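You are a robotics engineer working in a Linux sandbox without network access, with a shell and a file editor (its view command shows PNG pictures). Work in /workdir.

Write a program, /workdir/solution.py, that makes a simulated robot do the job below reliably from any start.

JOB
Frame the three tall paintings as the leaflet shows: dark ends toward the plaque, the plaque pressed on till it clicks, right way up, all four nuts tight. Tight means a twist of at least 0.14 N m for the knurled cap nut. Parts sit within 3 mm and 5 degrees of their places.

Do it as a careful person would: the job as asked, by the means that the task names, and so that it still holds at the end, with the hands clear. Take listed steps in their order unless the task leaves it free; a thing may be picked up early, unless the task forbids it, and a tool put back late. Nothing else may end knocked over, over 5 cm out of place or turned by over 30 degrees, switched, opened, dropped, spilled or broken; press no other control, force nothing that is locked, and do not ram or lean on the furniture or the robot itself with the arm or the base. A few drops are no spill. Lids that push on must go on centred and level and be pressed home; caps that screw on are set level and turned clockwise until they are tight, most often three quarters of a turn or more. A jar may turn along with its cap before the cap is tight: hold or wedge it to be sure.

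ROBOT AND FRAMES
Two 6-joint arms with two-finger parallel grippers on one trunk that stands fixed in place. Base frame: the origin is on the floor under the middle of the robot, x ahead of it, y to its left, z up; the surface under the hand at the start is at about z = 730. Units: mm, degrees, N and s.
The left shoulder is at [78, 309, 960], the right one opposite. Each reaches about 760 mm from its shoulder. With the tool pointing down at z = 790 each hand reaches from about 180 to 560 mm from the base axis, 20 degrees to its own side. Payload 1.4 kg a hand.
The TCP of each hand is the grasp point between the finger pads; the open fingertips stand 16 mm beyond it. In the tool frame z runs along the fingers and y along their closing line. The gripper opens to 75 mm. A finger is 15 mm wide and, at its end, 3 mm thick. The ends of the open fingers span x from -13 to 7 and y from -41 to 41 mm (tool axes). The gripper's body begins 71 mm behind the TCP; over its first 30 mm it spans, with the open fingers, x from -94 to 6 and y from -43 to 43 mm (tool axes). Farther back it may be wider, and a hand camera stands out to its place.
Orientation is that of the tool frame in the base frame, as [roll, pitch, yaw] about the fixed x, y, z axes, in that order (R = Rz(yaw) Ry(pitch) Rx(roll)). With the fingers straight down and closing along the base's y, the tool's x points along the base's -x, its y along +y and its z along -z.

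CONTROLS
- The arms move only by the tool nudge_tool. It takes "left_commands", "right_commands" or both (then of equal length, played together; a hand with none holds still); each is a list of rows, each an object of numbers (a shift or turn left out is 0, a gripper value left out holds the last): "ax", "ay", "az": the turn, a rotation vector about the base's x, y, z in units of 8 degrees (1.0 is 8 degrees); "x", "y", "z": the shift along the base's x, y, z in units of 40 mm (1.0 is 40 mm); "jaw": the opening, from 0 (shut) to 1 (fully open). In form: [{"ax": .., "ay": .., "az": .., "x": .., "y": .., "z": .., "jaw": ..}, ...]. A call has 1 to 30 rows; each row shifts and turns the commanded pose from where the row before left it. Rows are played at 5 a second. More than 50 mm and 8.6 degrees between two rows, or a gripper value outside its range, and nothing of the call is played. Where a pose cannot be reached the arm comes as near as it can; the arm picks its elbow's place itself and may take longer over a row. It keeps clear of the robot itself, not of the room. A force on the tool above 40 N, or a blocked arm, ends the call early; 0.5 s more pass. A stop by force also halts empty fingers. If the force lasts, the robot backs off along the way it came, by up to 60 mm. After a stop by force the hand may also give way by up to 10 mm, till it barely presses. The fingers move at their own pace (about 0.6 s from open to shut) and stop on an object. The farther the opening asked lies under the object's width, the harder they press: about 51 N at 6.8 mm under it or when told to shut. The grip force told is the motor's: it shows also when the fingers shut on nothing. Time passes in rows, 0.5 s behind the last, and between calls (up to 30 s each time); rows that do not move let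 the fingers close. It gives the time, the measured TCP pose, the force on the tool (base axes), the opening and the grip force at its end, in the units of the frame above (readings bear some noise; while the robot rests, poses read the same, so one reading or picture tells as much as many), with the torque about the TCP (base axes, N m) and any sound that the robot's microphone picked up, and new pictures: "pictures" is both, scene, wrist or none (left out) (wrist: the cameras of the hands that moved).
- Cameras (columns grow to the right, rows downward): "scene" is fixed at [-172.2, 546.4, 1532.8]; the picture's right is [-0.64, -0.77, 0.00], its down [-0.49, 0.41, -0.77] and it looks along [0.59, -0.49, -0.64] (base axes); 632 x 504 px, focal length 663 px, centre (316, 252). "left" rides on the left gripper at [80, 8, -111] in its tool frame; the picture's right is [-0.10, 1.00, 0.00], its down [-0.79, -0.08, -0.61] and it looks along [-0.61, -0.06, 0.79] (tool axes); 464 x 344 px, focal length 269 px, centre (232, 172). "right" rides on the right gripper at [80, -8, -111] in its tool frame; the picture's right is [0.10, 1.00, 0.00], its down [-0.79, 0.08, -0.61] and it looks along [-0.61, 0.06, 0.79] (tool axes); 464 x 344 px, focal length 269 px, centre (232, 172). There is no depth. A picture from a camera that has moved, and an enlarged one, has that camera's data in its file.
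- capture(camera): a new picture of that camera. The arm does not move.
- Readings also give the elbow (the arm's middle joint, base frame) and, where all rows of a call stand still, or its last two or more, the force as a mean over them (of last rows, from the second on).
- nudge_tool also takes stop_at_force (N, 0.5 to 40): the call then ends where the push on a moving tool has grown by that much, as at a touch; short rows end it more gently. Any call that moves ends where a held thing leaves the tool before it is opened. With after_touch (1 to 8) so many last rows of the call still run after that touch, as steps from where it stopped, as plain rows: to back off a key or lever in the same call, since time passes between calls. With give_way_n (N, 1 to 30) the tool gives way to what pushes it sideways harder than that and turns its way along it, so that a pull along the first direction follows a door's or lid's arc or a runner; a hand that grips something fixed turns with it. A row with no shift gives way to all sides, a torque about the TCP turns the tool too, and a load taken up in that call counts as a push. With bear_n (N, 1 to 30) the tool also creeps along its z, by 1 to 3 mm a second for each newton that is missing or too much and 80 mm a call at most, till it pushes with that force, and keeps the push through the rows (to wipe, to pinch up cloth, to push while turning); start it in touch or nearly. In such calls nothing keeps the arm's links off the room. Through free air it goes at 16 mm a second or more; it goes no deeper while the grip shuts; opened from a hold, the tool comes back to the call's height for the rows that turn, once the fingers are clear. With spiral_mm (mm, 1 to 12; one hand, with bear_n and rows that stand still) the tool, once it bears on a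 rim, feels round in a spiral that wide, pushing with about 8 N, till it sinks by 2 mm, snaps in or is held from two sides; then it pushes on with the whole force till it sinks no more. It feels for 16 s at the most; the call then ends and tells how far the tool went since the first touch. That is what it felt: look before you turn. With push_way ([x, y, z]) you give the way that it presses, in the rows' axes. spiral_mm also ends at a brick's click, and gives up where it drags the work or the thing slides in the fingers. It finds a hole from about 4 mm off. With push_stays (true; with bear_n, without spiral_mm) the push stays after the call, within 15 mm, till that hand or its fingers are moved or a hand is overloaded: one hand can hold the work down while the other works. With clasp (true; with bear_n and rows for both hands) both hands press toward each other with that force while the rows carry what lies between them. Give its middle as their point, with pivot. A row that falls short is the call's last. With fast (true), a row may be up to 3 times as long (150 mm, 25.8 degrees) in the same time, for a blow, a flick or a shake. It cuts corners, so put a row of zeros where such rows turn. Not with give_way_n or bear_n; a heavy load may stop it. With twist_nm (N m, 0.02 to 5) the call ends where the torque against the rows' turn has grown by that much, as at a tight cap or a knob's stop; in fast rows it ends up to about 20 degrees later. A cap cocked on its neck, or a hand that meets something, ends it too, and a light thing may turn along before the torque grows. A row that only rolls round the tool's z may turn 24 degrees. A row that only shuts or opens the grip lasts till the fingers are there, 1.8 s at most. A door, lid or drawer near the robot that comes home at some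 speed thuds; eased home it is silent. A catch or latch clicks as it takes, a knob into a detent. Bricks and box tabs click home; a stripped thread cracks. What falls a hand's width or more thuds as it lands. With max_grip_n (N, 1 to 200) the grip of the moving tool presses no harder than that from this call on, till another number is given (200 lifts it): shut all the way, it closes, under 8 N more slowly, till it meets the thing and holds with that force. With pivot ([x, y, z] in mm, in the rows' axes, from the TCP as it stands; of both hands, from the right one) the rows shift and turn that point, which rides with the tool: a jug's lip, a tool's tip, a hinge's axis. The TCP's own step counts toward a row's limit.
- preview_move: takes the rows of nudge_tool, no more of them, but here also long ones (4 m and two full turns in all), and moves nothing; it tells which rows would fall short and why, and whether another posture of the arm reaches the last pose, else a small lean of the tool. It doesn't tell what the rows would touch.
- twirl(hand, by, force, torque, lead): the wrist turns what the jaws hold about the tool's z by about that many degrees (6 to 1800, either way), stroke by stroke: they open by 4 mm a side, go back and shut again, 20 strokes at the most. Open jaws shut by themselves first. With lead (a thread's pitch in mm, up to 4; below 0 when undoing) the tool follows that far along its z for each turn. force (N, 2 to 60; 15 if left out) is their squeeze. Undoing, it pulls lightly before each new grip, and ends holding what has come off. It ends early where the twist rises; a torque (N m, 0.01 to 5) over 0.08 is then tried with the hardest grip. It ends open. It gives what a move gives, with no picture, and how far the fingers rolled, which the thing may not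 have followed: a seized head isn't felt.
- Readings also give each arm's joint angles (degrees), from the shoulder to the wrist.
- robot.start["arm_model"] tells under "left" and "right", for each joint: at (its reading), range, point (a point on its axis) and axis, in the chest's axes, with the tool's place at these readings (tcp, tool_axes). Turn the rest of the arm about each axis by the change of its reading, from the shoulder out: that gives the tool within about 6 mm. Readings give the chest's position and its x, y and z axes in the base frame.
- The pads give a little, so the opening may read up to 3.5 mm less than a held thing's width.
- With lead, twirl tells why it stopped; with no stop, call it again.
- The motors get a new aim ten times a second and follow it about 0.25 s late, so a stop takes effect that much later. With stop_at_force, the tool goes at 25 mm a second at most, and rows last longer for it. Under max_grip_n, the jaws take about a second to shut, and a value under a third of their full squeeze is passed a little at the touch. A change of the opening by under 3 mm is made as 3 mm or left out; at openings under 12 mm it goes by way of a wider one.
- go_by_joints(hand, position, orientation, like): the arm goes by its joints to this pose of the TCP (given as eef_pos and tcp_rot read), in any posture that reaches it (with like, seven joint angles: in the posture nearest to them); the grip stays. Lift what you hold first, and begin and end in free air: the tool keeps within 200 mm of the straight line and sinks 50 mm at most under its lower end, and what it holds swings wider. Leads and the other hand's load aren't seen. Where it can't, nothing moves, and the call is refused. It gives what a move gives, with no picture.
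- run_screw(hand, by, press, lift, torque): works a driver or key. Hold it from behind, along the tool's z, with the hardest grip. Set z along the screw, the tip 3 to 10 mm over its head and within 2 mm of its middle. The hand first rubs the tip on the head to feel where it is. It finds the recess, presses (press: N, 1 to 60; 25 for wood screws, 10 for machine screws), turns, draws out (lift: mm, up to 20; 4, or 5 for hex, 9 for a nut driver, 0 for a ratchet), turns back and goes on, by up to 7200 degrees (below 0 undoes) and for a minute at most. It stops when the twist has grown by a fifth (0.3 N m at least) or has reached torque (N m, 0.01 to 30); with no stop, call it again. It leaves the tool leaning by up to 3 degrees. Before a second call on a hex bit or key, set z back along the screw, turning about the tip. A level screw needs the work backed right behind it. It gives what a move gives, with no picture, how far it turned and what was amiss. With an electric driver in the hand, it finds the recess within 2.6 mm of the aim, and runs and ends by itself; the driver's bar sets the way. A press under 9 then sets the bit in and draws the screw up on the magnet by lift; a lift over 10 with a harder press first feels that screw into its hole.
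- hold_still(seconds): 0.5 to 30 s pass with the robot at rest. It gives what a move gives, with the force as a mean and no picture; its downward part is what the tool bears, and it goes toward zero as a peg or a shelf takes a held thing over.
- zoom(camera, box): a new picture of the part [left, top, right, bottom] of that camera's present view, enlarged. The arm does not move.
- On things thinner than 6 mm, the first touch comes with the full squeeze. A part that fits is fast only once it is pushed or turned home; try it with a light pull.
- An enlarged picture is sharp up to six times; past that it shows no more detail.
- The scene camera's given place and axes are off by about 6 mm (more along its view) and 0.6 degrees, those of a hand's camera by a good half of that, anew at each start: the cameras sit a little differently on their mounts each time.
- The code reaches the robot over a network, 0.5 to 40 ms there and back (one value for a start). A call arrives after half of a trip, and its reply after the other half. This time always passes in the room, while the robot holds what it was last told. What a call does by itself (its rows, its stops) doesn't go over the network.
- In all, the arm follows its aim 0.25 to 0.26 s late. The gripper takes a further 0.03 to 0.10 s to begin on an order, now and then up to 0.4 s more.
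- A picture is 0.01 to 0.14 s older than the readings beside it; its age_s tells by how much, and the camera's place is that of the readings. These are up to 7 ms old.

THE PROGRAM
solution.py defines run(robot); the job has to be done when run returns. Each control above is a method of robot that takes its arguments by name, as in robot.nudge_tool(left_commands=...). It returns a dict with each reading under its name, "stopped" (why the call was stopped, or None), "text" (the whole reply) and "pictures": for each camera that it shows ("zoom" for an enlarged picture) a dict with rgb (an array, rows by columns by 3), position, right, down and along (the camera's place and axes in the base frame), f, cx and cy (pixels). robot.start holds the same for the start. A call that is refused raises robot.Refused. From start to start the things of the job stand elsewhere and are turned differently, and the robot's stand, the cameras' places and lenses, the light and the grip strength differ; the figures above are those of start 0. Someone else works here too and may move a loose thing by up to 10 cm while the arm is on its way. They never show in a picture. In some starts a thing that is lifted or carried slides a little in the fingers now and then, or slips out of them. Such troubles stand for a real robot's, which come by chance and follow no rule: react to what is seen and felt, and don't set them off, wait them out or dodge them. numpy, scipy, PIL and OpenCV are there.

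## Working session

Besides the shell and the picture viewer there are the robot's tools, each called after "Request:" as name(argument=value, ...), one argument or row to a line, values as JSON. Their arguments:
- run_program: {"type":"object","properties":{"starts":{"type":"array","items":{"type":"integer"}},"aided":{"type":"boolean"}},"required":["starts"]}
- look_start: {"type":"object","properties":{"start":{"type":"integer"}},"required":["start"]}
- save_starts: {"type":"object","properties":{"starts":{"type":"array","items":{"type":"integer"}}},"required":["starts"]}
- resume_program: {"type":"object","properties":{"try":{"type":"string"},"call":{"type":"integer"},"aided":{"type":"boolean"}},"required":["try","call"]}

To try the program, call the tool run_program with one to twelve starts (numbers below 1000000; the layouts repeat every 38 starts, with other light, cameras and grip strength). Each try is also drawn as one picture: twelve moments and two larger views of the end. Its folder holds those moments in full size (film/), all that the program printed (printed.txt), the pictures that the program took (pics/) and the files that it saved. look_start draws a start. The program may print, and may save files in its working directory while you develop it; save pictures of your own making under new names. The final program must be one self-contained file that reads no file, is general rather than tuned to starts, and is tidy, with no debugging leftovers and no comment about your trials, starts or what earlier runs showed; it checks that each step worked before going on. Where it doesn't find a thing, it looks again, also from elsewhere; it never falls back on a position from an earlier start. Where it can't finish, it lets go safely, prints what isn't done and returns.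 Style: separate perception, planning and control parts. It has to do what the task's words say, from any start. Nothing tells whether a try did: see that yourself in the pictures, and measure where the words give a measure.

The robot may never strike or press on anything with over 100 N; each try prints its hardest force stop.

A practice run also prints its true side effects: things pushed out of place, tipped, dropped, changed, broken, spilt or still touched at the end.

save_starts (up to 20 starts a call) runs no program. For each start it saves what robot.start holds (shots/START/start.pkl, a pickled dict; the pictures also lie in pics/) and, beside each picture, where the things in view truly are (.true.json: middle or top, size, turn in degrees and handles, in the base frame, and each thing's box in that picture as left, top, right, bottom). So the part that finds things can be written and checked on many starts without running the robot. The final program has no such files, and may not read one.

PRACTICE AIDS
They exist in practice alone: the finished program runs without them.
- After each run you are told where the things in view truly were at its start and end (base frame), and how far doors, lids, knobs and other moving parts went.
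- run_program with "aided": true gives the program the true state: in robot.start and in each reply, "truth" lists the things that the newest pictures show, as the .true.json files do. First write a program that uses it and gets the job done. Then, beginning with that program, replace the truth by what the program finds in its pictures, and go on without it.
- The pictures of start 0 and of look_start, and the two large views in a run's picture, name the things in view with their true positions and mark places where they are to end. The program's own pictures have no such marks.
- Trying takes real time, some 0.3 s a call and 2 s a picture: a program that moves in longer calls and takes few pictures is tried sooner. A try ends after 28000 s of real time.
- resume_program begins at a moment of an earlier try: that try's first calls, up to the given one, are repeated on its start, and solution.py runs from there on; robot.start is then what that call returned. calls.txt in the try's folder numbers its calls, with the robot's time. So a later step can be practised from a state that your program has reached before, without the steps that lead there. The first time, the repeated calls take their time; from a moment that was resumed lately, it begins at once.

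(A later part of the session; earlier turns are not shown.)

```bash
cd /workdir && cat src/c_track.py src/d_world.py
```

```text
# ======================================================================
# Perception: fitting a shape's edges to pictures
# ======================================================================


class View:
    """A wrist picture with the arm's state when it was taken. World.aim gives it its camera pose, T."""

    def __init__(self, hand, picture, joints, lag, opening, mount):
        self.hand, self.joints, self.lag, self.opening = hand, joints, lag, opening
        self.rgb = np.asarray(picture['rgb'], np.float32)
        self.f, self.centre = picture['f'], np.array([picture['cx'], picture['cy']]) - 0.5
        self.size = np.array(self.rgb.shape[1::-1])
        self.mask_hand(mount)

    def mask_hand(self, mount):
        """Marks what the hand hides, given the camera's pose on it."""
        self.T, self.clear = mount, np.ones(self.rgb.shape[:2], np.uint8)
        fingers = finger_sections(self.opening)
        for piece in [PALM] + [finger[k:k + 2].reshape(-1, 3) for finger in fingers for k in range(len(finger) - 1)]:
            cv2.fillConvexPoly(self.clear, cv2.convexHull(self.project(piece)[0].round().astype(np.int32)), 0)
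        self.clear = cv2.erode(self.clear, np.ones((int(self.f / 70) | 1,) * 2))

    def project(self, points):
        c = (points - self.T[:3, 3]) @ self.T[:3, :3]
        return self.centre + self.f * c[..., :2] / np.maximum(c[..., 2:], 1.0), c[..., 2]

    def shows(self, points):
        """Which points lie inside the picture and not behind the hand."""
        uv, depth = self.project(points)
        inside = ((uv >= 3) & (uv <= self.size - 4)).all(axis=-1) & (depth > 30)
        pixel = np.clip(uv, 0, self.size - 1).round().astype(int)
        return inside & (self.clear[pixel[..., 1], pixel[..., 0]] > 0)

    def sample(self, uv, image=None):
        uv = np.asarray(uv, np.float32)
        return cv2.remap(self.rgb if image is None else image, uv[..., 0], uv[..., 1], cv2.INTER_LINEAR,
                         borderMode=cv2.BORDER_REPLICATE)


def edge_candidates(view, uv, normal, reach, keep=4):
    """Offsets (pixels along normal) and strengths of the colour edges near the points uv."""
    steps = np.arange(-reach - 2, reach + 3)
    line = uv[:, None] + steps[:, None] * normal[:, None]
    tangent = (normal @ [[0, 1], [-1, 0]])[:, None]
    strips = [view.sample(line + k * tangent) for k in (-2, -1, 0, 1, 2)]
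    profile = sum(strips) / 5
    across = np.linalg.norm(profile[:, 2:] - profile[:, :-2], axis=2) / 2
    along = np.linalg.norm(strips[4] + strips[3] - strips[1] - strips[0], axis=2)[:, 2:-2] / 6
    before, here, after = across[:, :-2], across[:, 1:-1], across[:, 2:]
    floor = 2.0 + 0.035 * np.linalg.norm(profile, axis=2)[:, 2:-2]
    strength = np.where((here > before) & (here >= after), here ** 2 / (here ** 2 + floor ** 2 + 6 * along ** 2), 0)
    offset = steps[2:-2] + 0.5 * (before - after) / np.minimum(before - 2 * here + after, -1e-6)
    best = np.argsort(-strength, axis=1)[:, :keep]
    return np.take_along_axis(offset, best, 1), np.take_along_axis(strength, best, 1)


def unhidden(view, points, bodies):
    """Which points the view shows past the bodies, a list of (shape, pose)."""
    shown = view.shows(points)
    for shape, T in bodies:
        if shown.any():
            back = inv(T)
            shown[shown] = ~shape.hides(apply(back, points[shown]), apply(back, view.T[:3, 3]))
    return shown


def visible_edges(view, shape, T, others):
    """Pixels and picture normals of the shape's edge points, and how far a step of T moves them along these."""
    points, tangents = shape.edges(apply(inv(T), view.T[:3, 3]))
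    points, tangents = apply(T, points), tangents @ T[:3, :3].T
    uv, depth = view.project(points)
    run = view.project(points + 0.1 * tangents)[0] - uv
    length = np.linalg.norm(run, axis=1)
    keep = unhidden(view, points, [(shape, T)] + others) & (length * depth > 0.02 * view.f)
    normal = (run[keep] / length[keep, None]) @ [[0, -1], [1, 0]]
    slope = np.c_[normal, -(normal * (uv[keep] - view.centre)).sum(1) / view.f]
    gradient = slope * (view.f / depth[keep, None]) @ view.T[:3, :3].T
    return uv[keep], normal, np.c_[gradient, np.radians(np.cross(points[keep] - T[:3, 3], gradient))]


def settle(J, offset, strength, steps, pull, info, widths):
    """Moves each trial step towards the nearest agreement with the edges, through ever narrower tolerances."""
    outer = (J[:, :, None] * J[:, None]).reshape(len(J), 36)
    for width in widths:
        miss = offset[None] - (steps @ J.T)[:, :, None]
        share = strength * np.exp(-0.5 * (miss / width) ** 2)
        total = share.sum(2)
        weight = 0.5 / (total + 0.15) / width ** 2
        H = ((total * weight) @ outer).reshape(-1, 6, 6) + info
        b = ((share * miss).sum(2) * weight) @ J - (steps + pull) @ info
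        steps = steps + np.linalg.solve(H, b[..., None])[..., 0]
    miss = offset[None] - (steps @ J.T)[:, :, None]
    return steps, (strength * np.exp(-0.5 * (miss / widths[-1]) ** 2)).max(2), H


class Fit(NamedTuple):
    T: np.ndarray
    cov: np.ndarray
    match: float
    count: int


def fit_edges(views, shape, start, cov, others):
    """The pose near start, within about cov, at which the shape's edges lie on those in the views."""
    info, T = np.linalg.inv(cov), start
    for stage in range(3):
        edges = [(view, *visible_edges(view, shape, T, others)) for view in views]
        edges = [e for e in edges if len(e[1]) >= 6]
        if not edges:
            return Fit(start, cov, 0.0, 0)
        J = np.concatenate([e[3] for e in edges])
        doubt = np.sqrt(((J @ cov) * J).sum(1).max()) if stage == 0 else 0.0
        reach = int(np.clip(2.5 * doubt, 5, 45))
        found = [edge_candidates(view, uv, normal, reach, 4 if reach < 20 else 6) for view, uv, normal, _ in edges]
        offset, strength = (np.concatenate(part) for part in zip(*found))
        steps, widths = np.zeros((1, 6)), (1.5, 1, 1)
        if doubt > 1:
            trials = np.random.default_rng(0).multivariate_normal(np.zeros(6), cov, int(min(8 * doubt, 100)))
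            steps, widths = np.r_[steps, trials], np.geomspace(np.clip(doubt / 2, 1.5, 6), 1.3, 8)
            few = slice(None, None, len(J) // 250 + 1)
            J, offset, strength = J[few], offset[few], strength[few]
        pull = step_between(start, T)
        steps, match, H = settle(J, offset, strength, steps, pull, info, widths)
        best = (match.sum(1) - 0.5 * (((steps + pull) @ info) * (steps + pull)).sum(1)).argmax()
        T = moved(T, steps[best])
    return Fit(T, np.linalg.inv(H[best]), float(match[best].mean()), len(J))


# ======================================================================
# Perception: one Kalman filter over the errors of both arms and the poses of all things
# ======================================================================

# A joint's error has four causes: a fixed offset, sag under the hand's weight, give under the motor's torque and a
# rest that is new at each pose. Usual values and spreads, in degrees:
JOINT_ERRORS = np.array([(0, 0.4, 0, 0, 0, 0), (0, 0, 0.15, 0.5, 0.1, 0),
                         (-0.29, -0.07, -0.04, -0.1, -0.25, -0.14), (0, 0, 0, 0, 0, 0)])
JOINT_SPREAD = np.array([(1.2, 2, 2.8, 2.8, 2, 3), (0.01, 0.2, 0.25, 0.4, 0.3, 0.01),
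                         (0.12, 0.04, 0.08, 0.07, 0.1, 0.07), (0.08, 0.07, 0.07, 0.1, 0.1, 0.1)])
STAND_TILT = {'left': (0.27, -0.7, 0), 'right': (-0.27, -0.7, 0)}
STAND_SPREAD = np.array([4.0, 3.0, 2.5, 0.25, 0.35, 0.01])
MOUNT_SPREAD = np.array([3.0, 3.0, 3.0, 0.3, 0.3, 0.3])


def least_match(kind):
    """The share of its edges that must be found to be sure of a thing. Brass mirrors what is around it."""
    return 0.33 if kind in ('nut', 'plaque') else 0.45


def match_of(tally):
    """The share of edge points that matched; None where hardly any showed."""
    return tally[0] / tally[1] if tally[1] >= 20 else None


def lever(F, T):
    """Takes a step of the pose F into the step of the pose T that is fixed to it."""
    G = np.eye(6)
    G[:3, 3:] = np.radians(np.cross(np.eye(3), T[:3, 3] - F[:3, 3]).T)
    return G


def both(R):
    return np.kron(np.eye(2), R)


class Frame:
    """A pose that hangs on a parent: a hand, the board or, for None, the room."""

    def __init__(self, parent, local, columns):
        self.parent, self.local, self.columns = parent, local, columns

    def locate(self, n):
        F, G = self.parent.locate(n) if self.parent else (np.eye(4), np.zeros((6, n)))
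        T = F @ self.local
        G = lever(F, T) @ G
        G[:, self.columns] += both(F[:3, :3])
        return T, G

    @property
    def T(self):
        return self.parent.T @ self.local if self.parent else self.local

    def correct(self, change):
        self.local = moved(self.local, change)


class Thing(Frame):
    """The board or a part. It keeps the grasps that were tried on it where it lies, and whether it has been set down."""

    def __init__(self, kind, local, columns):
        super().__init__(None, local, columns)
        self.kind, self.tried, self.relayed, self.fitted = kind, [], False, False

    @property
    def shape(self):
        return SHAPES[self.kind]

    @property
    def middle(self):
        return apply(self.T, EZ * self.shape.size[2] / 2)

    def doubt(self, spread, about=None):
        """The covariance of a step of this spread in the thing's own frame, or in the frame about (in its parent's)."""
        about = self.local if about is None else about
        G = lever(about, self.local) @ both(about[:3, :3])
        return G @ np.diag(np.square(spread)) @ G.T

    def slack(self):
        """The covariance of a move that it may have made unseen: in the fingers, on the board or over the table."""
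        spin = self.kind != 'nut'
        if isinstance(self.parent, Tool):
            return self.doubt((2.5, 0.3, 2.5, 0.5, 5, 0.5 * spin), PAD)
        if self.fitted:
            return self.doubt((0.8, 0.8, 0.8, 0.4, 0.3, 0.3 * spin))
        if self.parent:
            return self.doubt((1.5, 1.5, 4, 2, 2, 1) if spin else (0.6, 0.6, 3, 1.5, 1.5, 0))
        return self.doubt((4, 4, 0, 0, 0, 3 * spin), pose(self.middle))


class Tool:
    """Where a hand truly is, given its arm's joint readings and how far these lag behind the command."""

    def __init__(self, hand, stand, columns):
        self.hand, self.stand, self.columns = hand, stand, columns
        self.errors = JOINT_ERRORS.copy()
        self.joints, self.lag = np.zeros(6), np.zeros(6)

    def causes(self, q, lag):
        J = jacobian(self.hand, q)
        weight_at = forward(self.hand, q)[:3, :3] @ (-35, 0, -110)
        load = -(np.degrees(J[2]) + np.cross(J[3:].T, weight_at)[:, 2]) / 100
        return np.array([np.ones(6), load, np.clip(lag, -4, 4), np.ones(6)])

    def footing(self):
        return self.stand.T @ pose(-BASES[self.hand])

    def true_pose(self, q, lag):
        return self.footing() @ forward(self.hand, q + (self.errors * self.causes(q, lag)).sum(0))

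    def rough_reading_for(self, T):
        return inverse(self.hand, inv(self.footing()) @ T) - self.errors[0]

    def reading_for(self, T):
        """The joint readings at which the hand truly has the pose T."""
        q = self.rough_reading_for(T)
        return q - (self.errors * self.causes(q, np.zeros(6)))[1:].sum(0)

    def locate(self, n):
        F, G = self.stand.locate(n)
        T, causes = self.T, self.causes(self.joints, self.lag)
        J = jacobian(self.hand, self.angles)
        G = lever(F, T) @ G
        G[:, self.columns] = np.hstack([J * cause for cause in causes])
        return T, G

    @property
    def angles(self):
        return self.joints + (self.errors * self.causes(self.joints, self.lag)).sum(0)

    @property
    def T(self):
        return self.true_pose(self.joints, self.lag)

    def correct(self, change):
        self.errors += change.reshape(4, 6)


class World:
    def __init__(self):
        self.cov = np.zeros((0, 0))
        self.stands = {hand: Frame(None, pose(BASES[hand], rot(STAND_TILT[hand])), self.allot(STAND_SPREAD))
                       for hand in BASES}
        self.tools = {hand: Tool(hand, stand, self.allot(JOINT_SPREAD.ravel())) for hand, stand in self.stands.items()}
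        self.cameras = {hand: Frame(tool, camera_in_tool(hand), self.allot(MOUNT_SPREAD))
                        for hand, tool in self.tools.items()}
        self.things, self.fixtures, self.casts, self.bare = [], {}, {}, None
        self.board = self.add('board', flat_pose(0, 0, 0), np.ones(6))

    def allot(self, spread):
        n = len(self.cov)
        self.cov = block_diag(self.cov, np.diag(np.square(spread)))
        return np.arange(n, len(self.cov))

    def forget(self, columns, cov):
        self.cov[columns], self.cov[:, columns] = 0, 0
        self.cov[np.ix_(columns, columns)] = cov

    def add(self, kind, T, spread):
        thing = Thing(kind, T, self.allot(spread))
        self.put(thing, None, T, spread)
        self.things.append(thing)
        return thing

    def loose_parts(self):
        return [thing for thing in self.things[1:] if thing.parent is None]

    def assembly(self):
        """The board and what has been fitted to it."""
        return [self.board] + [thing for thing in self.things if thing.parent is self.board]

    def whole(self, thing):
        """A thing's shape with all that sits on it, and the bodies of all else."""
        riders, shape = [other for other in self.things if other.parent is thing], Shape(thing.shape.size)
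        for part, T in [(thing.shape, np.eye(4))] + [(rider.shape, rider.local) for rider in riders]:
            shape.attach(part, T)
        return shape, [(other.shape, other.T) for other in self.things if other is not thing and other not in riders]

    def put(self, thing, parent, local, spread, about=None):
        """Hangs thing on parent, with that doubt about its pose there."""
        thing.parent, thing.local = parent, local
        self.forget(thing.columns, thing.doubt(spread, about))

    def loosen(self, thing, cov):
        self.cov[np.ix_(thing.columns, thing.columns)] += cov

    def bodies(self, but=None):
        return [(thing.shape, thing.T) for thing in self.things if thing is not but]

    def fit_mount(self, views):
        """Finds the camera's place on a hand from the open fingers, which alone stay sharp in the mean of its views."""
        hand, camera = views[0].hand, self.cameras[views[0].hand]
        mean = copy.copy(views[0])
        mean.rgb, mean.T = np.mean([view.rgb for view in views], axis=0), camera_in_tool(hand)
        mean.clear = np.ones_like(mean.clear)
        G = lever(mean.T, np.eye(4))
        fit = fit_edges([mean], open_hand_shape(hand), np.eye(4), G @ np.diag(MOUNT_SPREAD ** 2) @ G.T, [])
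        if fit.match > 0.55:
            camera.local = inv(fit.T) @ mean.T
            G = np.linalg.inv(G)
            self.forget(camera.columns, G @ (fit.cov + np.diag([0.3, 0.15, 0.3, 0.1, 0.1, 0.1]) ** 2) @ G.T)
            for view in views:
                view.mask_hand(camera.local)

    def aim(self, view):
        tool = self.tools[view.hand]
        tool.errors[3] = 0
        view.T = tool.true_pose(view.joints, view.lag) @ self.cameras[view.hand].local
        return view

    def enter(self, view):
        """Makes view the one that the next observations come from."""
        tool = self.tools[view.hand]
        tool.joints, tool.lag, tool.errors[3] = view.joints, view.lag, 0
        self.forget(tool.columns[18:], np.diag(JOINT_SPREAD[3] ** 2))
        self.cov[tool.columns[:6], tool.columns[:6]] += 0.01 ** 2

    def correct(self, change):
        self.cov = (self.cov + self.cov.T) / 2
        for part in [*self.stands.values(), *self.tools.values(), *self.cameras.values(), *self.things]:
            part.correct(change[part.columns])

    def constrain(self, thing, step, spread):
        """Takes in that a thing's middle truly lies a step from where it was thought to be, within spread."""
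        T, G = thing.locate(len(self.cov))
        G = lever(T, pose(thing.middle)) @ G
        gain = self.cov @ G.T @ np.linalg.inv(G @ self.cov @ G.T + np.diag(np.square(spread)))
        self.cov = self.cov - gain @ G @ self.cov
        self.correct(gain @ step)

    def observe(self, view, thing, least=None, restless=False):
        """Fits thing, which may have moved if restless, in the entered view. A good match corrects the filter."""
        n, least = len(self.cov), least or least_match(thing.kind)
        view.T, eye = self.cameras[view.hand].locate(n)
        T, G = thing.locate(n)
        G = G - lever(view.T, T) @ eye
        turn, ray = np.degrees(0.25 / thing.shape.size[0]), np.r_[thing.middle - view.T[:3, 3], 0, 0, 0]
        # Half a pixel's error in its outline makes a thing seem nearer or farther.
        ray *= np.linalg.norm(ray) / view.f / thing.shape.size[0]
        doubt = G @ self.cov @ G.T + np.diag(np.square([0.12, 0.12, 0.2, 2 * turn, 2 * turn, turn])) + np.outer(ray, ray)
        fit = fit_edges([view], thing.shape, T, doubt, self.bodies(thing))
        if restless and not thing.fitted and fit.match < 0.8 and fit.count >= 20:
            wider = doubt + G[:, thing.columns] @ thing.slack() @ G[:, thing.columns].T
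            shape, others = self.whole(thing)
            near, far = (fit_edges([view], shape, T, cov, others) for cov in (doubt, wider))
            if far.match > max(near.match + 0.05 + 5 / max(near.count, 1), least + 0.1) and far.count > 0.7 * near.count:
                note('   jumped', thing.kind, near.match, far.match, step_between(T, far.T))
                self.loosen(thing, thing.slack())
                fit, doubt = far, wider
        if fit.match >= least and fit.count >= 12:
            gain = self.cov @ G.T @ np.linalg.inv(doubt)
            self.cov = self.cov - gain @ (doubt - fit.cov) @ gain.T
            self.correct(gain @ step_between(T, fit.T))
        return fit

    def absorb(self, views, things, **options):
        """Observes the things in all views. Returns for each thing how many of its edge points matched and showed."""
        present = [(tool, tool.joints, tool.lag) for tool in self.tools.values()]
        tallies, joints = np.zeros((len(things), 2)), None
        for view in views:
            if view.joints is not joints:
                self.enter(view)
            joints = view.joints
            for tally, thing in zip(tallies, things):
                fit = self.observe(view, thing, **options)
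                tally += fit.match * fit.count, fit.count
        for tool, joints, lag in present:
            tool.joints, tool.lag = joints, lag
        return tallies
```

```bash
cd /workdir && cat src/f_plan.py
```

```text
# ======================================================================
# Planning: where each part belongs, how to hold it and how to get it there
# ======================================================================


class Slot(NamedTuple):
    """A part's place on the board, and the height of its origin when it first meets what it goes onto."""
    kind: str
    local: np.ndarray
    entry: float


SLOTS = ([Slot('cleat', flat_pose(x, 10, BOARD_TOP, 90), PEG_TOP) for x in COLUMNS]
         + [Slot(colour + ' painting', flat_pose(x, 10, BOARD_TOP + 7, 90), BOARD_TOP + 14)
            for colour, x in zip(('orange', 'pink', 'blue'), COLUMNS)]
         + [Slot('plaque', flat_pose(0, PLAQUE_Y, BOARD_TOP), PIN_TOP - 1)]
         + [Slot('long rail', flat_pose(0, y, BOARD_TOP), STUD_TOP) for y in (STUD_Y, -STUD_Y)]
         + [Slot('short rail', flat_pose(x, 0, BOARD_TOP, 90), STUD_TOP - 12) for x in (STUD_X, -STUD_X)]
         + [Slot('nut', flat_pose(x, y, NUT_SEAT), STUD_TOP)
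            for x, y in ((STUD_X, STUD_Y), (-STUD_X, -STUD_Y), (-STUD_X, STUD_Y), (STUD_X, -STUD_Y))])

LEANS = (0, 8, 16, 24, 32, -10, -20, -30)
GRIP_DEPTH = {'cleat': 10, 'plaque': 8, 'rail': 11, 'nut': 13.5}
CARRY_HEIGHT, BODY_FRONT, STROKE = 62.0, 165.0, 40.0
MEETING_HEIGHT, HANDOVER_LIFT, BACK_OFF = 840.0, 60.0, 45.0
PARKED = {'left': pose((290, 480, 930), TOOL_DOWN), 'right': pose((290, -480, 930), TOOL_DOWN)}


class Grasp(NamedTuple):
    """A hand, its tool pose in the part's frame, the part's width between the fingers and their opening before."""
    cost: float
    hand: str
    local: np.ndarray
    width: float
    opening: float


class Leg(NamedTuple):
    """A grasp and where it brings the part; there the other hand may take it over."""
    cost: float
    grasp: Grasp
    goal: np.ndarray
    taker: Grasp = None


def pinches(tip, up, closing, width, cost):
    """Grasps from the side up, at all leans about the closing line, with the fingertips as low as the point tip."""
    upright = np.c_[np.cross(up, closing), closing, -up]
    for lean, hand in itertools.product(LEANS, BASES):
        R = upright @ rot(EY * -lean)
        origin = tip + up * 7.25 * abs(np.sin(np.radians(lean))) - R @ (-1.25, 0, FINGER_TIP)
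        yield Grasp(cost + ((lean - 4) / 20) ** 2 * (1 + (lean < 0)), hand, pose(origin, R), width, width + 6)


def grasps(kind, T):
    """The ways to take a part that lies at T. Long parts are held so that the camera sees their near end."""
    size, vertical = SHAPES[kind].size, T[2, :3]
    k = np.abs(vertical).argmax()
    up = np.eye(3)[k] * np.sign(vertical[k])
    closings = [side * axis for axis in np.eye(3) for side in (1, -1) if axis @ up == 0 and axis @ size < 62]
    if kind == 'nut' and abs(vertical[2]) > 0.98:
        closings = [rot(EZ * yaw) @ EX for yaw in range(0, 360, 20)]
    elif kind == 'nut':
        up, closings = vertical, [side * unit(np.cross(EZ, vertical)) for side in (1, -1)]
    found = []
    for closing in closings:
        back = np.cross(up, closing)
        height, width, length = (np.linalg.norm(size * axis) for axis in (up, closing, back))
        tip = EZ * size[2] / 2 + up * (height / 2 - min(GRIP_DEPTH.get(family(kind), 11), height - 2.5))
        for shift, cost in ((max(length / 2 - 53, 0), 0), (length / 2 - 35, 0.6))[:1 + (length > 100)]:
            found += pinches(tip + shift * back, up, closing, width, cost + 0.5 * (width > length + 4))
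    return found


def similarity(grasp, other):
    """From 0 to 1: how much two grasps of a part are the same."""
    turn = np.linalg.norm(step_between(grasp.local, other.local)[3:])
    return (grasp.hand == other.hand) * (0.2 + 0.8 * max(1 - turn / 50, 0))


def alike(kind, T):
    """The poses in which a part looks as it does at T."""
    period = {'nut': 20, 'cleat': 180, 'rail': 180}.get(family(kind), 360)
    return [T @ flat_pose(0, 0, 0, yaw) for yaw in range(0, 360, period)]


def lowest(kind, T):
    return apply(T, SHAPES[kind].points)[:, 2].min()


def levelled(thing):
    """A thing's pose, without a tilt that is too small to be sure of."""
    T = thing.T
    return flat_pose(*T[:3, 3], yaw_of(T)) if tilt_of(T) < (12 if thing.kind == 'nut' else 3) else T


def fallen(kind, T):
    """Where a part comes to stand that is let go at T, on one edge of its underside."""
    if not 10 < tilt_of(T) < 60:
        return T
    points = apply(T, SHAPES[kind].points)
    edge = points[points[:, 2] < points[:, 2].min() + 1].mean(0)
    return pose(edge, rot(unit(np.cross(T[:3, 2], EZ)) * tilt_of(T))) @ pose(-edge) @ T


def offset(world, thing, place):
    """A part's step from its place on the board, in the place's axes."""
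    return step_between(np.eye(4), inv(world.board.T @ place) @ thing.T)


def nearest_place(world, slot, T):
    """Of the poses on the board that fill a slot, the one turned most like T."""
    return min(alike(slot.kind, slot.local), key=lambda place: np.linalg.norm(step_between(world.board.T @ place, T)[3:]))


def sits_in(world, thing, slot):
    """Whether a part sits in a slot or, if it is a nut, at any height on the slot's stud."""
    place = inv(thing.T) @ world.board.T @ nearest_place(world, slot, thing.T)
    if thing.kind == 'nut':
        x, y, z = apply(inv(world.board.T @ slot.local), thing.middle)
        return np.hypot(x, y) < 10.5 and 0 < z < 22
    return np.linalg.norm(apply(place, thing.shape.corners()) - thing.shape.corners(), axis=1).max() < 3.5


def top_end(world, thing, place):
    """How high the higher end of a part is over its place."""
    step = offset(world, thing, place)
    return step[2] + (thing.shape.size[0] / 2 - 9) * abs(np.radians(step[4]))


def carry_lift(kind, T):
    """How far a part at T must rise to clear everything."""
    return max(TABLE_Z + CARRY_HEIGHT - lowest(kind, T), 20)


def reach_cost(world, hand, T, spare=3.0):
    """How awkward the true tool pose T is for the arm; infinite without so many degrees to spare."""
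    q = world.tools[hand].rough_reading_for(T)
    margin = np.r_[np.minimum(q - JOINT_LOW, JOINT_HIGH - q) - (0, 0, 5, 0, 0, 0), (apply(T, HAND_BULK)[:, 0].min() - BODY_FRONT) / 2 + 2]
    return np.inf if margin.min() < spare else float((np.maximum(1 - margin / (20, 20, 30, 12, 20, 25, 10), 0) ** 2).sum())


class Scene:
    """What stands in the way of a hand that works on one thing."""

    def __init__(self, world, thing):
        self.world, self.thing = world, thing
        self.bodies = [(shape, inv(T)) for shape, T in world.bodies(thing)]
        # A part that seems sunk in what it stands on shows by how much heights are misjudged around it.
        height = lowest(thing.kind, thing.T) - TABLE_Z if thing else 0
        self.sunk = TRAY_TOP - height if 3 < height < TRAY_TOP else max(-height, 0)
        self.ground = [(shape, inv(raised(T, -self.sunk))) for name, (shape, T) in world.fixtures.items() if name != 'mat']

    @staticmethod
    def gap(bodies, points):
        near = [(shape, back) for shape, back in bodies
                if (np.abs(apply(back, points[0])) < shape.size / 2 + 250).all()]
        return min([shape.distance(apply(back, points)) for shape, back in near], default=99)

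    def room(self, T, opening):
        """The room that the fingers have beside things; none where the hand meets the table or its bulk anything."""
        fingers, bulk = apply(T, finger_points(opening)), apply(T, HAND_BULK)
        below = min(fingers[:, 2].min() - TABLE_Z + self.sunk, self.gap(self.ground, fingers))
        if below < 1 or min(bulk[:, 2].min() - TABLE_Z, self.gap(self.bodies + self.ground, bulk)) < 7:
            return 0
        return min(self.gap(self.bodies, fingers), 3 * below)

    def best_opening(self, T, width):
        """The most room that the open fingers can have on both their sides, and the opening for it."""
        return max((min(self.room(T, width + 2 * gap), gap), width + 2 * gap) for gap in (7, 5, 4, 2.5, 1.5))

    def reach(self, grasp, T, lift):
        tool = T @ grasp.local
        cost = reach_cost(self.world, grasp.hand, tool)
        return cost if cost == np.inf else cost + reach_cost(self.world, grasp.hand, raised(tool, lift)) / 2

    def blind(self, grasp, T):
        """The share of a part at T that other things hide from the camera of the hand that takes it."""
        eye, points = (T @ grasp.local @ self.world.cameras[grasp.hand].local)[:3, 3], apply(T, self.thing.shape.points[::7])
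        return np.any([shape.hides(apply(back, points), apply(back, eye)) for shape, back in self.bodies], axis=0).mean()

    def touchy(self, grasp, T):
        """Whether the pose T gets out of reach if the part tips a little in the fingers."""
        tipped = [T @ grasp.local @ PAD @ pose(R=rot(EY * turn)) @ inv(PAD) for turn in (3, -3)]
        return any(reach_cost(self.world, grasp.hand, tool, spare=-1) == np.inf for tool in tipped)

    def allows(self, hand, T, opening):
        """Whether a hand can just about take the true tool pose T."""
        return reach_cost(self.world, hand, T, spare=-2) < np.inf and self.room(raised(T, 1), opening) > 0

    def picks(self):
        """The grasps that fit the thing where it lies, each with its best opening; the easiest first."""
        T, found = levelled(self.thing), []
        lift = carry_lift(self.thing.kind, T)
        for grasp in grasps(self.thing.kind, T):
            cost = self.reach(grasp, T, lift)
            if cost < np.inf:
                room, opening = self.best_opening(T @ grasp.local, grasp.width)
                if room > 1:
                    cost += 2 / room + 2 * self.blind(grasp, T) + sum(similarity(grasp, old) for old in self.thing.tried)
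                    found.append(grasp._replace(cost=grasp.cost + cost, opening=opening))
        return sorted(found, key=lambda grasp: grasp.cost)

    def best_leg(self, options, goals, bound=np.inf, stroke=0):
        """The cheapest leg to one of the goals, or None. From there the part must be able to turn by stroke."""
        best, lift = None, carry_lift(self.thing.kind, goals[0])
        for grasp, goal in itertools.product(options, goals):
            if grasp.cost >= bound:
                break
            cost = grasp.cost + self.reach(grasp, goal, lift)
            if cost < bound and stroke:
                cost += self.reach(grasp, goal @ flat_pose(0, 0, 0, stroke), 0)
            if cost < bound:
                room = self.room(goal @ grasp.local, grasp.width + 1)
                cost += 2 / (room + 1) + 3 * self.touchy(grasp, goal) if room > 0.3 else np.inf
            if cost < bound:
                best, bound = Leg(cost, grasp, goal), cost
        return best


def resting_places(world, thing, turns, keep_out):
    """Free level places for the thing, turned in one of these ways: on the mat, a tray, the table or the paintings."""
    cells = {name: footprint(*body) for name, body in world.fixtures.items()}
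    tray = cells['green tray'] | cells['yellow tray']
    level = (tray | cells['mat'] | world.bare) & (cv2.morphologyEx(np.uint8(tray), cv2.MORPH_GRADIENT, np.ones((9, 9))) == 0)
    taken = [footprint(shape, T, 0) for shape, T in world.bodies(thing) + keep_out] + [cells['leaflet']]
    level, free = (MAP_STEP * cv2.distanceTransform(np.uint8(mask), cv2.DIST_L2, 3)
                   for mask in (level, ~np.any(taken, axis=0)))
    middles = np.argwhere(level[::8, ::8] > 0) * 8
    body = (grid(np.linspace(-0.5, 0.5, 15), (-0.5, 0, 0.5), (-0.5, 0.5))) * thing.shape.size
    places = []
    for R in turns:
        under = np.clip(middles[:, None] + (body @ R.T)[:, :2] / MAP_STEP, 0, np.array(MAP_X.shape) - 1).astype(int)
        space = free[under[..., 0], under[..., 1]].min(1)
        fits = (level[under[..., 0], under[..., 1]].min(1) > 0) & (space > 14)
        for (i, j), gap in zip(middles[fits], space[fits]):
            T = pose((MAP_X[i, j], MAP_Y[i, j], 0) - R[:, 2] * thing.shape.size[2] / 2, R)
            cost = np.hypot(*(T[:2, 3] - thing.T[:2, 3])) / 400 + 20 / min(gap, 40) + tilt_of(T) / 25
            places.append((cost + 1.5 * (not tray[i, j] and not cells['mat'][i, j]), T, tray[i, j]))
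    places = [(cost, raised(T, TABLE_Z + TRAY_TOP * on_tray - lowest(thing.kind, T)))
              for cost, T, on_tray in places]
    if upright(thing) and sum(t.kind.endswith('painting') and t.parent is world.board for t in world.things) == 3:
        spots = [world.board.T @ flat_pose(x, 10, PAINTING_TOP, yaw) for x in COLUMNS for yaw in (0, 90, 180, 270)
                 if x == 0 or thing.kind == 'nut']
        places += [(3.0, T) for T in spots]
    return sorted(places, key=lambda place: place[0])


def upright(thing):
    return tilt_of(thing.T) < (12 if thing.kind == 'nut' else 40)


def righted(nut):
    """Orientations in which a nut that is let go falls upright or, from its back, onto its side."""
    R, tilt = nut.T[:3, :3], tilt_of(nut.T)
    if tilt > 135:
        return [R @ rot(axis * turn) for axis in (EX, EY) for turn in (55, -55)]
    return [rot(unit(np.cross(R[:, 2], EZ)) * (tilt - left)) @ R for left in (0, 25, 36) if left < tilt]


def as_it_lies(thing):
    """The level orientation that is nearest to the thing's own."""
    R = thing.T[:3, :3]
    k = np.abs(R[2]).argmax()
    return [np.eye(3) if upright(thing) else rot(np.degrees(np.cross(R[:, k] * np.sign(R[2, k]), EZ))) @ R]


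def plan_rest(world, thing, picks, ways, onward=None, keep_out=()):
    """A leg to a free place, in one of these orientations at any yaw, from which one of the grasps onward can take it."""
    scene, best, tried = Scene(world, thing), None, 0
    round_part = thing.kind == 'nut' and upright(thing)
    turns = [rot(EZ * yaw) @ R for R in ways for yaw in range(0, 360, 360 if round_part else 30)]
    for cost, T in resting_places(world, thing, turns, list(keep_out))[:6000]:
        bound, goals = best.cost if best else np.inf, alike(thing.kind, T) if round_part else [T]
        if tried > 60 or cost >= bound:
            break
        if onward:
            second = scene.best_leg(onward, alike(thing.kind, T), bound - cost)
            if not second:
                continue
            cost += second.cost
        first = scene.best_leg(picks, goals, bound - cost)
        best = first._replace(cost=first.cost + cost) if first else best
        tried += best is not None
    return best


def varied(options, count):
    """The first grasps of each hand that differ in more than their turn about a nut's axis."""
    chosen = {}
    for grasp in options:
        key = grasp.hand, round(grasp.local[2, 2], 2), round(grasp.local[2, 0], 2), round(np.hypot(*grasp.local[:2, 3]))
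        chosen.setdefault(key, grasp)
    return list(chosen.values())[:count]


def hands_apart(world, still, moving):
    """Whether an arm keeps off another, still one. Each is given as its hand and the true tool poses that it passes."""
    def outline(hand, poses):
        joints = [joint_axes(hand, world.tools[hand].rough_reading_for(T))[0] for T in poses]
        return (np.concatenate([np.linspace(points[2:4], points[3:5], 5).reshape(-1, 3) for points in joints]),
                np.concatenate([apply(T, np.r_[finger_points(45.0)[::3], HAND_BULK]) for T in poses]))

    gaps = [[cdist(a, b).min() for a in outline(*still)] for b in outline(*moving)]
    return (np.array(gaps) > [(120, 75), (75, 22)]).all()


def from_parking(world, hand, T):
    """The true tool poses on a hand's way between its parking place and T."""
    tool = world.tools[hand]
    return [tool.true_pose(q, np.zeros(6)) for q in np.linspace(tool.reading_for(PARKED[hand]), tool.reading_for(T), 16)]


def plan_handover(world, rail, picks):
    """A leg that holds a rail in the air, a quarter turn nearer to upright, for the other hand to take its other end."""
    scene, legs, back = Scene(world, rail), [], pose(-BACK_OFF * EZ)
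    for x, y, yaw in grid(range(320, 500, 40), range(-160, 161, 80), range(0, 360, 20)):
        T = flat_pose(x, y, MEETING_HEIGHT, yaw) @ pose(R=rot(EX * 90 * (tilt_of(rail.T) > 135)))
        corners = apply(T, rail.shape.corners())
        if Scene.gap(scene.ground, corners) < 25 or corners[:, 0].min() < BODY_FRONT + 30:
            continue
        givers = [grasp._replace(cost=cost) for grasp in picks[:12] for tool in [T @ grasp.local]
                  for cost in [grasp.cost + reach_cost(world, grasp.hand, tool) + reach_cost(world, grasp.hand, tool @ back)] if cost < np.inf]
        takers = grasps(rail.kind, T) if givers else []
        for taker in takers + [grasp._replace(cost=grasp.cost + 1, local=shifted(grasp.local, -2 * grasp.local[0, 3] * EX)) for grasp in takers]:
            cost = taker.cost + scene.reach(taker, T, HANDOVER_LIFT)
            legs += [Leg(cost + giver.cost, giver, T, taker._replace(opening=taker.width + 14)) for giver in givers
                     if cost < np.inf and giver.hand != taker.hand and giver.local[0, 3] * taker.local[0, 3] < 0]
    for leg in sorted(legs, key=lambda leg: leg.cost)[:400]:
        giver, taker = leg.grasp.hand, leg.taker.hand
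        gives, takes = leg.goal @ leg.grasp.local, leg.goal @ leg.taker.local
        if (min(scene.room(gives, 45.0), scene.room(takes, 45.0)) > 10
                and hands_apart(world, (giver, [gives]), (taker, from_parking(world, taker, raised(takes, HANDOVER_LIFT)) + [takes]))
                and hands_apart(world, (taker, [takes]), (giver, from_parking(world, giver, gives @ back)))):
            return leg
    return None


def plan_righting(world, thing, picks):
    """A leg that brings a part nearer to upright or, failing that, lays it where that can be done."""
    if thing.kind != 'nut':
        return plan_handover(world, thing, picks)
    onward = [grasp for grasp in grasps('nut', thing.T) if grasp.local[2, 0] > 0 and grasp.local[2, 2] < -0.3]
    return plan_rest(world, thing, picks, righted(thing)) or plan_rest(world, thing, picks, as_it_lies(thing), onward)


def plan_leg(world, thing, slot):
    """The next leg of a part's way to its slot, and whether it ends there."""
    scene, goal = Scene(world, thing), world.board.T @ slot.local
    picks = scene.picks()
    if not upright(thing):
        return plan_righting(world, thing, picks), False
    if thing.kind == 'nut':
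        picks = varied(picks, 12)
    direct = scene.best_leg(picks, alike(thing.kind, goal), stroke=-STROKE * (thing.kind == 'nut'))
    if direct and (direct.cost < 2.5 or thing.relayed and not thing.tried):
        return direct, True
    onward = [grasp._replace(cost=leg.cost) for grasp in grasps(thing.kind, goal)
              for leg in [scene.best_leg([grasp], [goal], stroke=-STROKE * (thing.kind == 'nut'))] if leg]
    onward.sort(key=lambda grasp: grasp.cost)
    relay = onward and plan_rest(world, thing, picks[:12], as_it_lies(thing), varied(onward, 6) if thing.kind == 'nut' else onward[:10])
    return (direct, True) if direct and not (relay and relay.cost < direct.cost + 1) else (relay or None, False)


def turn_of(thing, goal):
    """Orders the parts for a slot: one that lies there already, then those least tried and nearest."""
    distance = np.linalg.norm(thing.middle - goal[:3, 3])
    return distance > 40, len(thing.tried) // 2, distance


def free_turn(scene, hand, T, centre, opening):
    """How far the true tool pose T can turn clockwise about the upright line through centre."""
    for turn in range(0, 210, 10):
        there = swung(T, centre, -turn)
        if reach_cost(scene.world, hand, there) > 1.2 or scene.room(raised(there, 2), opening) < 1:
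            break
    return turn - 10


def plan_stroke(world, nut):
    """The grasp from which a nut on its stud can be turned best, and by how much; or None."""
    scene, T, options = Scene(world, nut), levelled(nut), []
    for grasp in grasps('nut', T):
        if reach_cost(world, grasp.hand, T @ grasp.local) < 1.2 < reach_cost(world, grasp.hand, swung(T @ grasp.local, T[:3, 3], 20)):
            turn = free_turn(scene, grasp.hand, T @ grasp.local, T[:3, 3], grasp.width + 20)
            options += [(grasp.cost - turn / 40, grasp._replace(opening=grasp.width + 20), turn)] * (turn >= 30)
    return min(options, key=lambda option: option[0])[1:] if options else None


def vantage(world, hand, point, yaw, lean, distance):
    """A free tool pose, with about that yaw and lean, from which the hand's camera looks at a point; or None."""
    camera, scene = camera_in_tool(hand), Scene(world, None)
    options = grid((0, 25, -25, 50, -50, 75, -75), range(-27, 58, 4), (0, 30, 60, 100))
    for turn, tried, farther in sorted(options, key=lambda o: abs(o[0]) / 2 + abs(o[1] - lean) + o[2] / 4):
        R = rot(EZ * (yaw + turn)) @ rot(EY * -tried) @ TOOL_DOWN
        T = pose(point - R @ (camera[:3, 3] + (distance + farther) * unit(camera[:3, 2] + 0.17 * camera[:3, 1])), R)
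        if (reach_cost(world, hand, T) < 1 and apply(T, finger_points(FULL_OPENING))[:, 2].min() > TABLE_Z + CARRY_HEIGHT
                and Scene.gap(scene.ground, apply(T, HAND_BULK)) > 20):
            return T
    return None


def table_edge(world):
    shape, T = world.fixtures['mat']
    return apply(T, shape.corners())[:, 0].min() - 22


def board_hull(start, end):
    """Bodies that cover the board's way between two poses."""
    step = step_between(start, end)
    return [(SHAPES['board'], moved(start, step * share)) for share in np.linspace(0, 1, 8)]


def working_pose(world):
    """Where to slide the board: near the robot, wholly on the table and between the trays."""
    T, shape = world.board.T, world.board.shape
    trays = [(body, inv(at)) for name, (body, at) in world.fixtures.items() if name.endswith('tray')]
    outline = shape.points[shape.points[:, 2] == 2]
    skew, options = wrap(yaw_of(T), 90), []
    for share, y in itertools.product((0, 0.5, 1), np.arange(-40, 41, 5) + world.fixtures['mat'][1][1, 3]):
        goal = flat_pose(0, y, TABLE_Z, yaw_of(T) - share * skew)
        goal[0, 3] = max(table_edge(world) + 4 - apply(goal, outline)[:, 0].min(), 385)
        gap = min(Scene.gap(trays, apply(at, outline)) for _, at in board_hull(T, goal)[3:])
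        studs = apply(goal, grid((-STUD_X, STUD_X), (-STUD_Y, STUD_Y), [0]))[:, :2]
        far = max(min(np.linalg.norm(stud - base[:2]) for base in BASES.values()) for stud in studs)
        options.append((far / 20 + max(280 - studs[:, 0].min(), 0) / 6 - min(gap, 17) + abs(share * skew) / 20 + abs(y - T[1, 3]) / 40, goal))
    return min(options, key=lambda option: option[0])[1]


def plan_slide(world, goal):
    """A leg that takes the board by two of its pegs and slides it to goal."""
    board = world.board
    scene = Scene(world, board)
    studs = [(block_shape((8, 8, STUD_TOP), 1000), flat_pose(x, y, 0)) for x, y, _ in grid((-STUD_X, STUD_X), (-STUD_Y, STUD_Y), [0])]
    legs = []
    for x, y, side in itertools.product((-32, 32), PEG_ROWS, (-1, 1)):
        for grasp in pinches(np.array([x, y, BOARD_TOP + 2.5]), EZ, side * EX, 70, 0):
            cost = grasp.cost + scene.reach(grasp, board.T, 50) + scene.reach(grasp, goal, 50)
            if cost < np.inf:
                legs.append(Leg(cost, grasp._replace(opening=FULL_OPENING), goal))
    for leg in sorted(legs, key=lambda leg: leg.cost):
        hand = apply(leg.grasp.local, np.r_[finger_points(FULL_OPENING), HAND_BULK])
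        if (min(scene.room(T @ leg.grasp.local, FULL_OPENING) for T in (board.T, goal)) > 4
                and Scene.gap([(shape, inv(T)) for shape, T in studs], hand) > 8):
            return leg
    return None


def safe_path(world, hand, start, end, held):
    """Joint readings from start to end that keep the hand, and the points that it holds, off table, leaflet and robot."""
    tool, points = world.tools[hand], np.r_[finger_points(FULL_OPENING), HAND_BULK, held]
    leaflet = inv(world.fixtures['leaflet'][1]) if 'leaflet' in world.fixtures else pose((-9999, 0, 0))

    def excess(q):
        p = apply(tool.true_pose(q, np.zeros(6)), points)
        x, y, _ = apply(leaflet, p).T
        return np.maximum([TABLE_Z + CARRY_HEIGHT - p[:, 2].min(), BODY_FRONT - p[:, 0].min(),
                           np.minimum(x + 65, 340 - np.abs(y)).max()], 0)

    step = step_between(forward(hand, start), forward(hand, end))
    count = int(max(np.linalg.norm(step[:3]) / 24, np.linalg.norm(step[3:]) / 5, np.abs(end - start).max() / 5)) + 2
    first, last, path = excess(start), excess(end), []
    for share in (1 - np.cos(np.linspace(0, np.pi, count + 1)[1:])) / 2:
        q = start + share * (end - start)
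        low, near, far = np.maximum(excess(q) - first - share * (last - first), 0)
        path.append(inverse(hand, shifted(forward(hand, q), (near - far, 0, low))))
    return path
```

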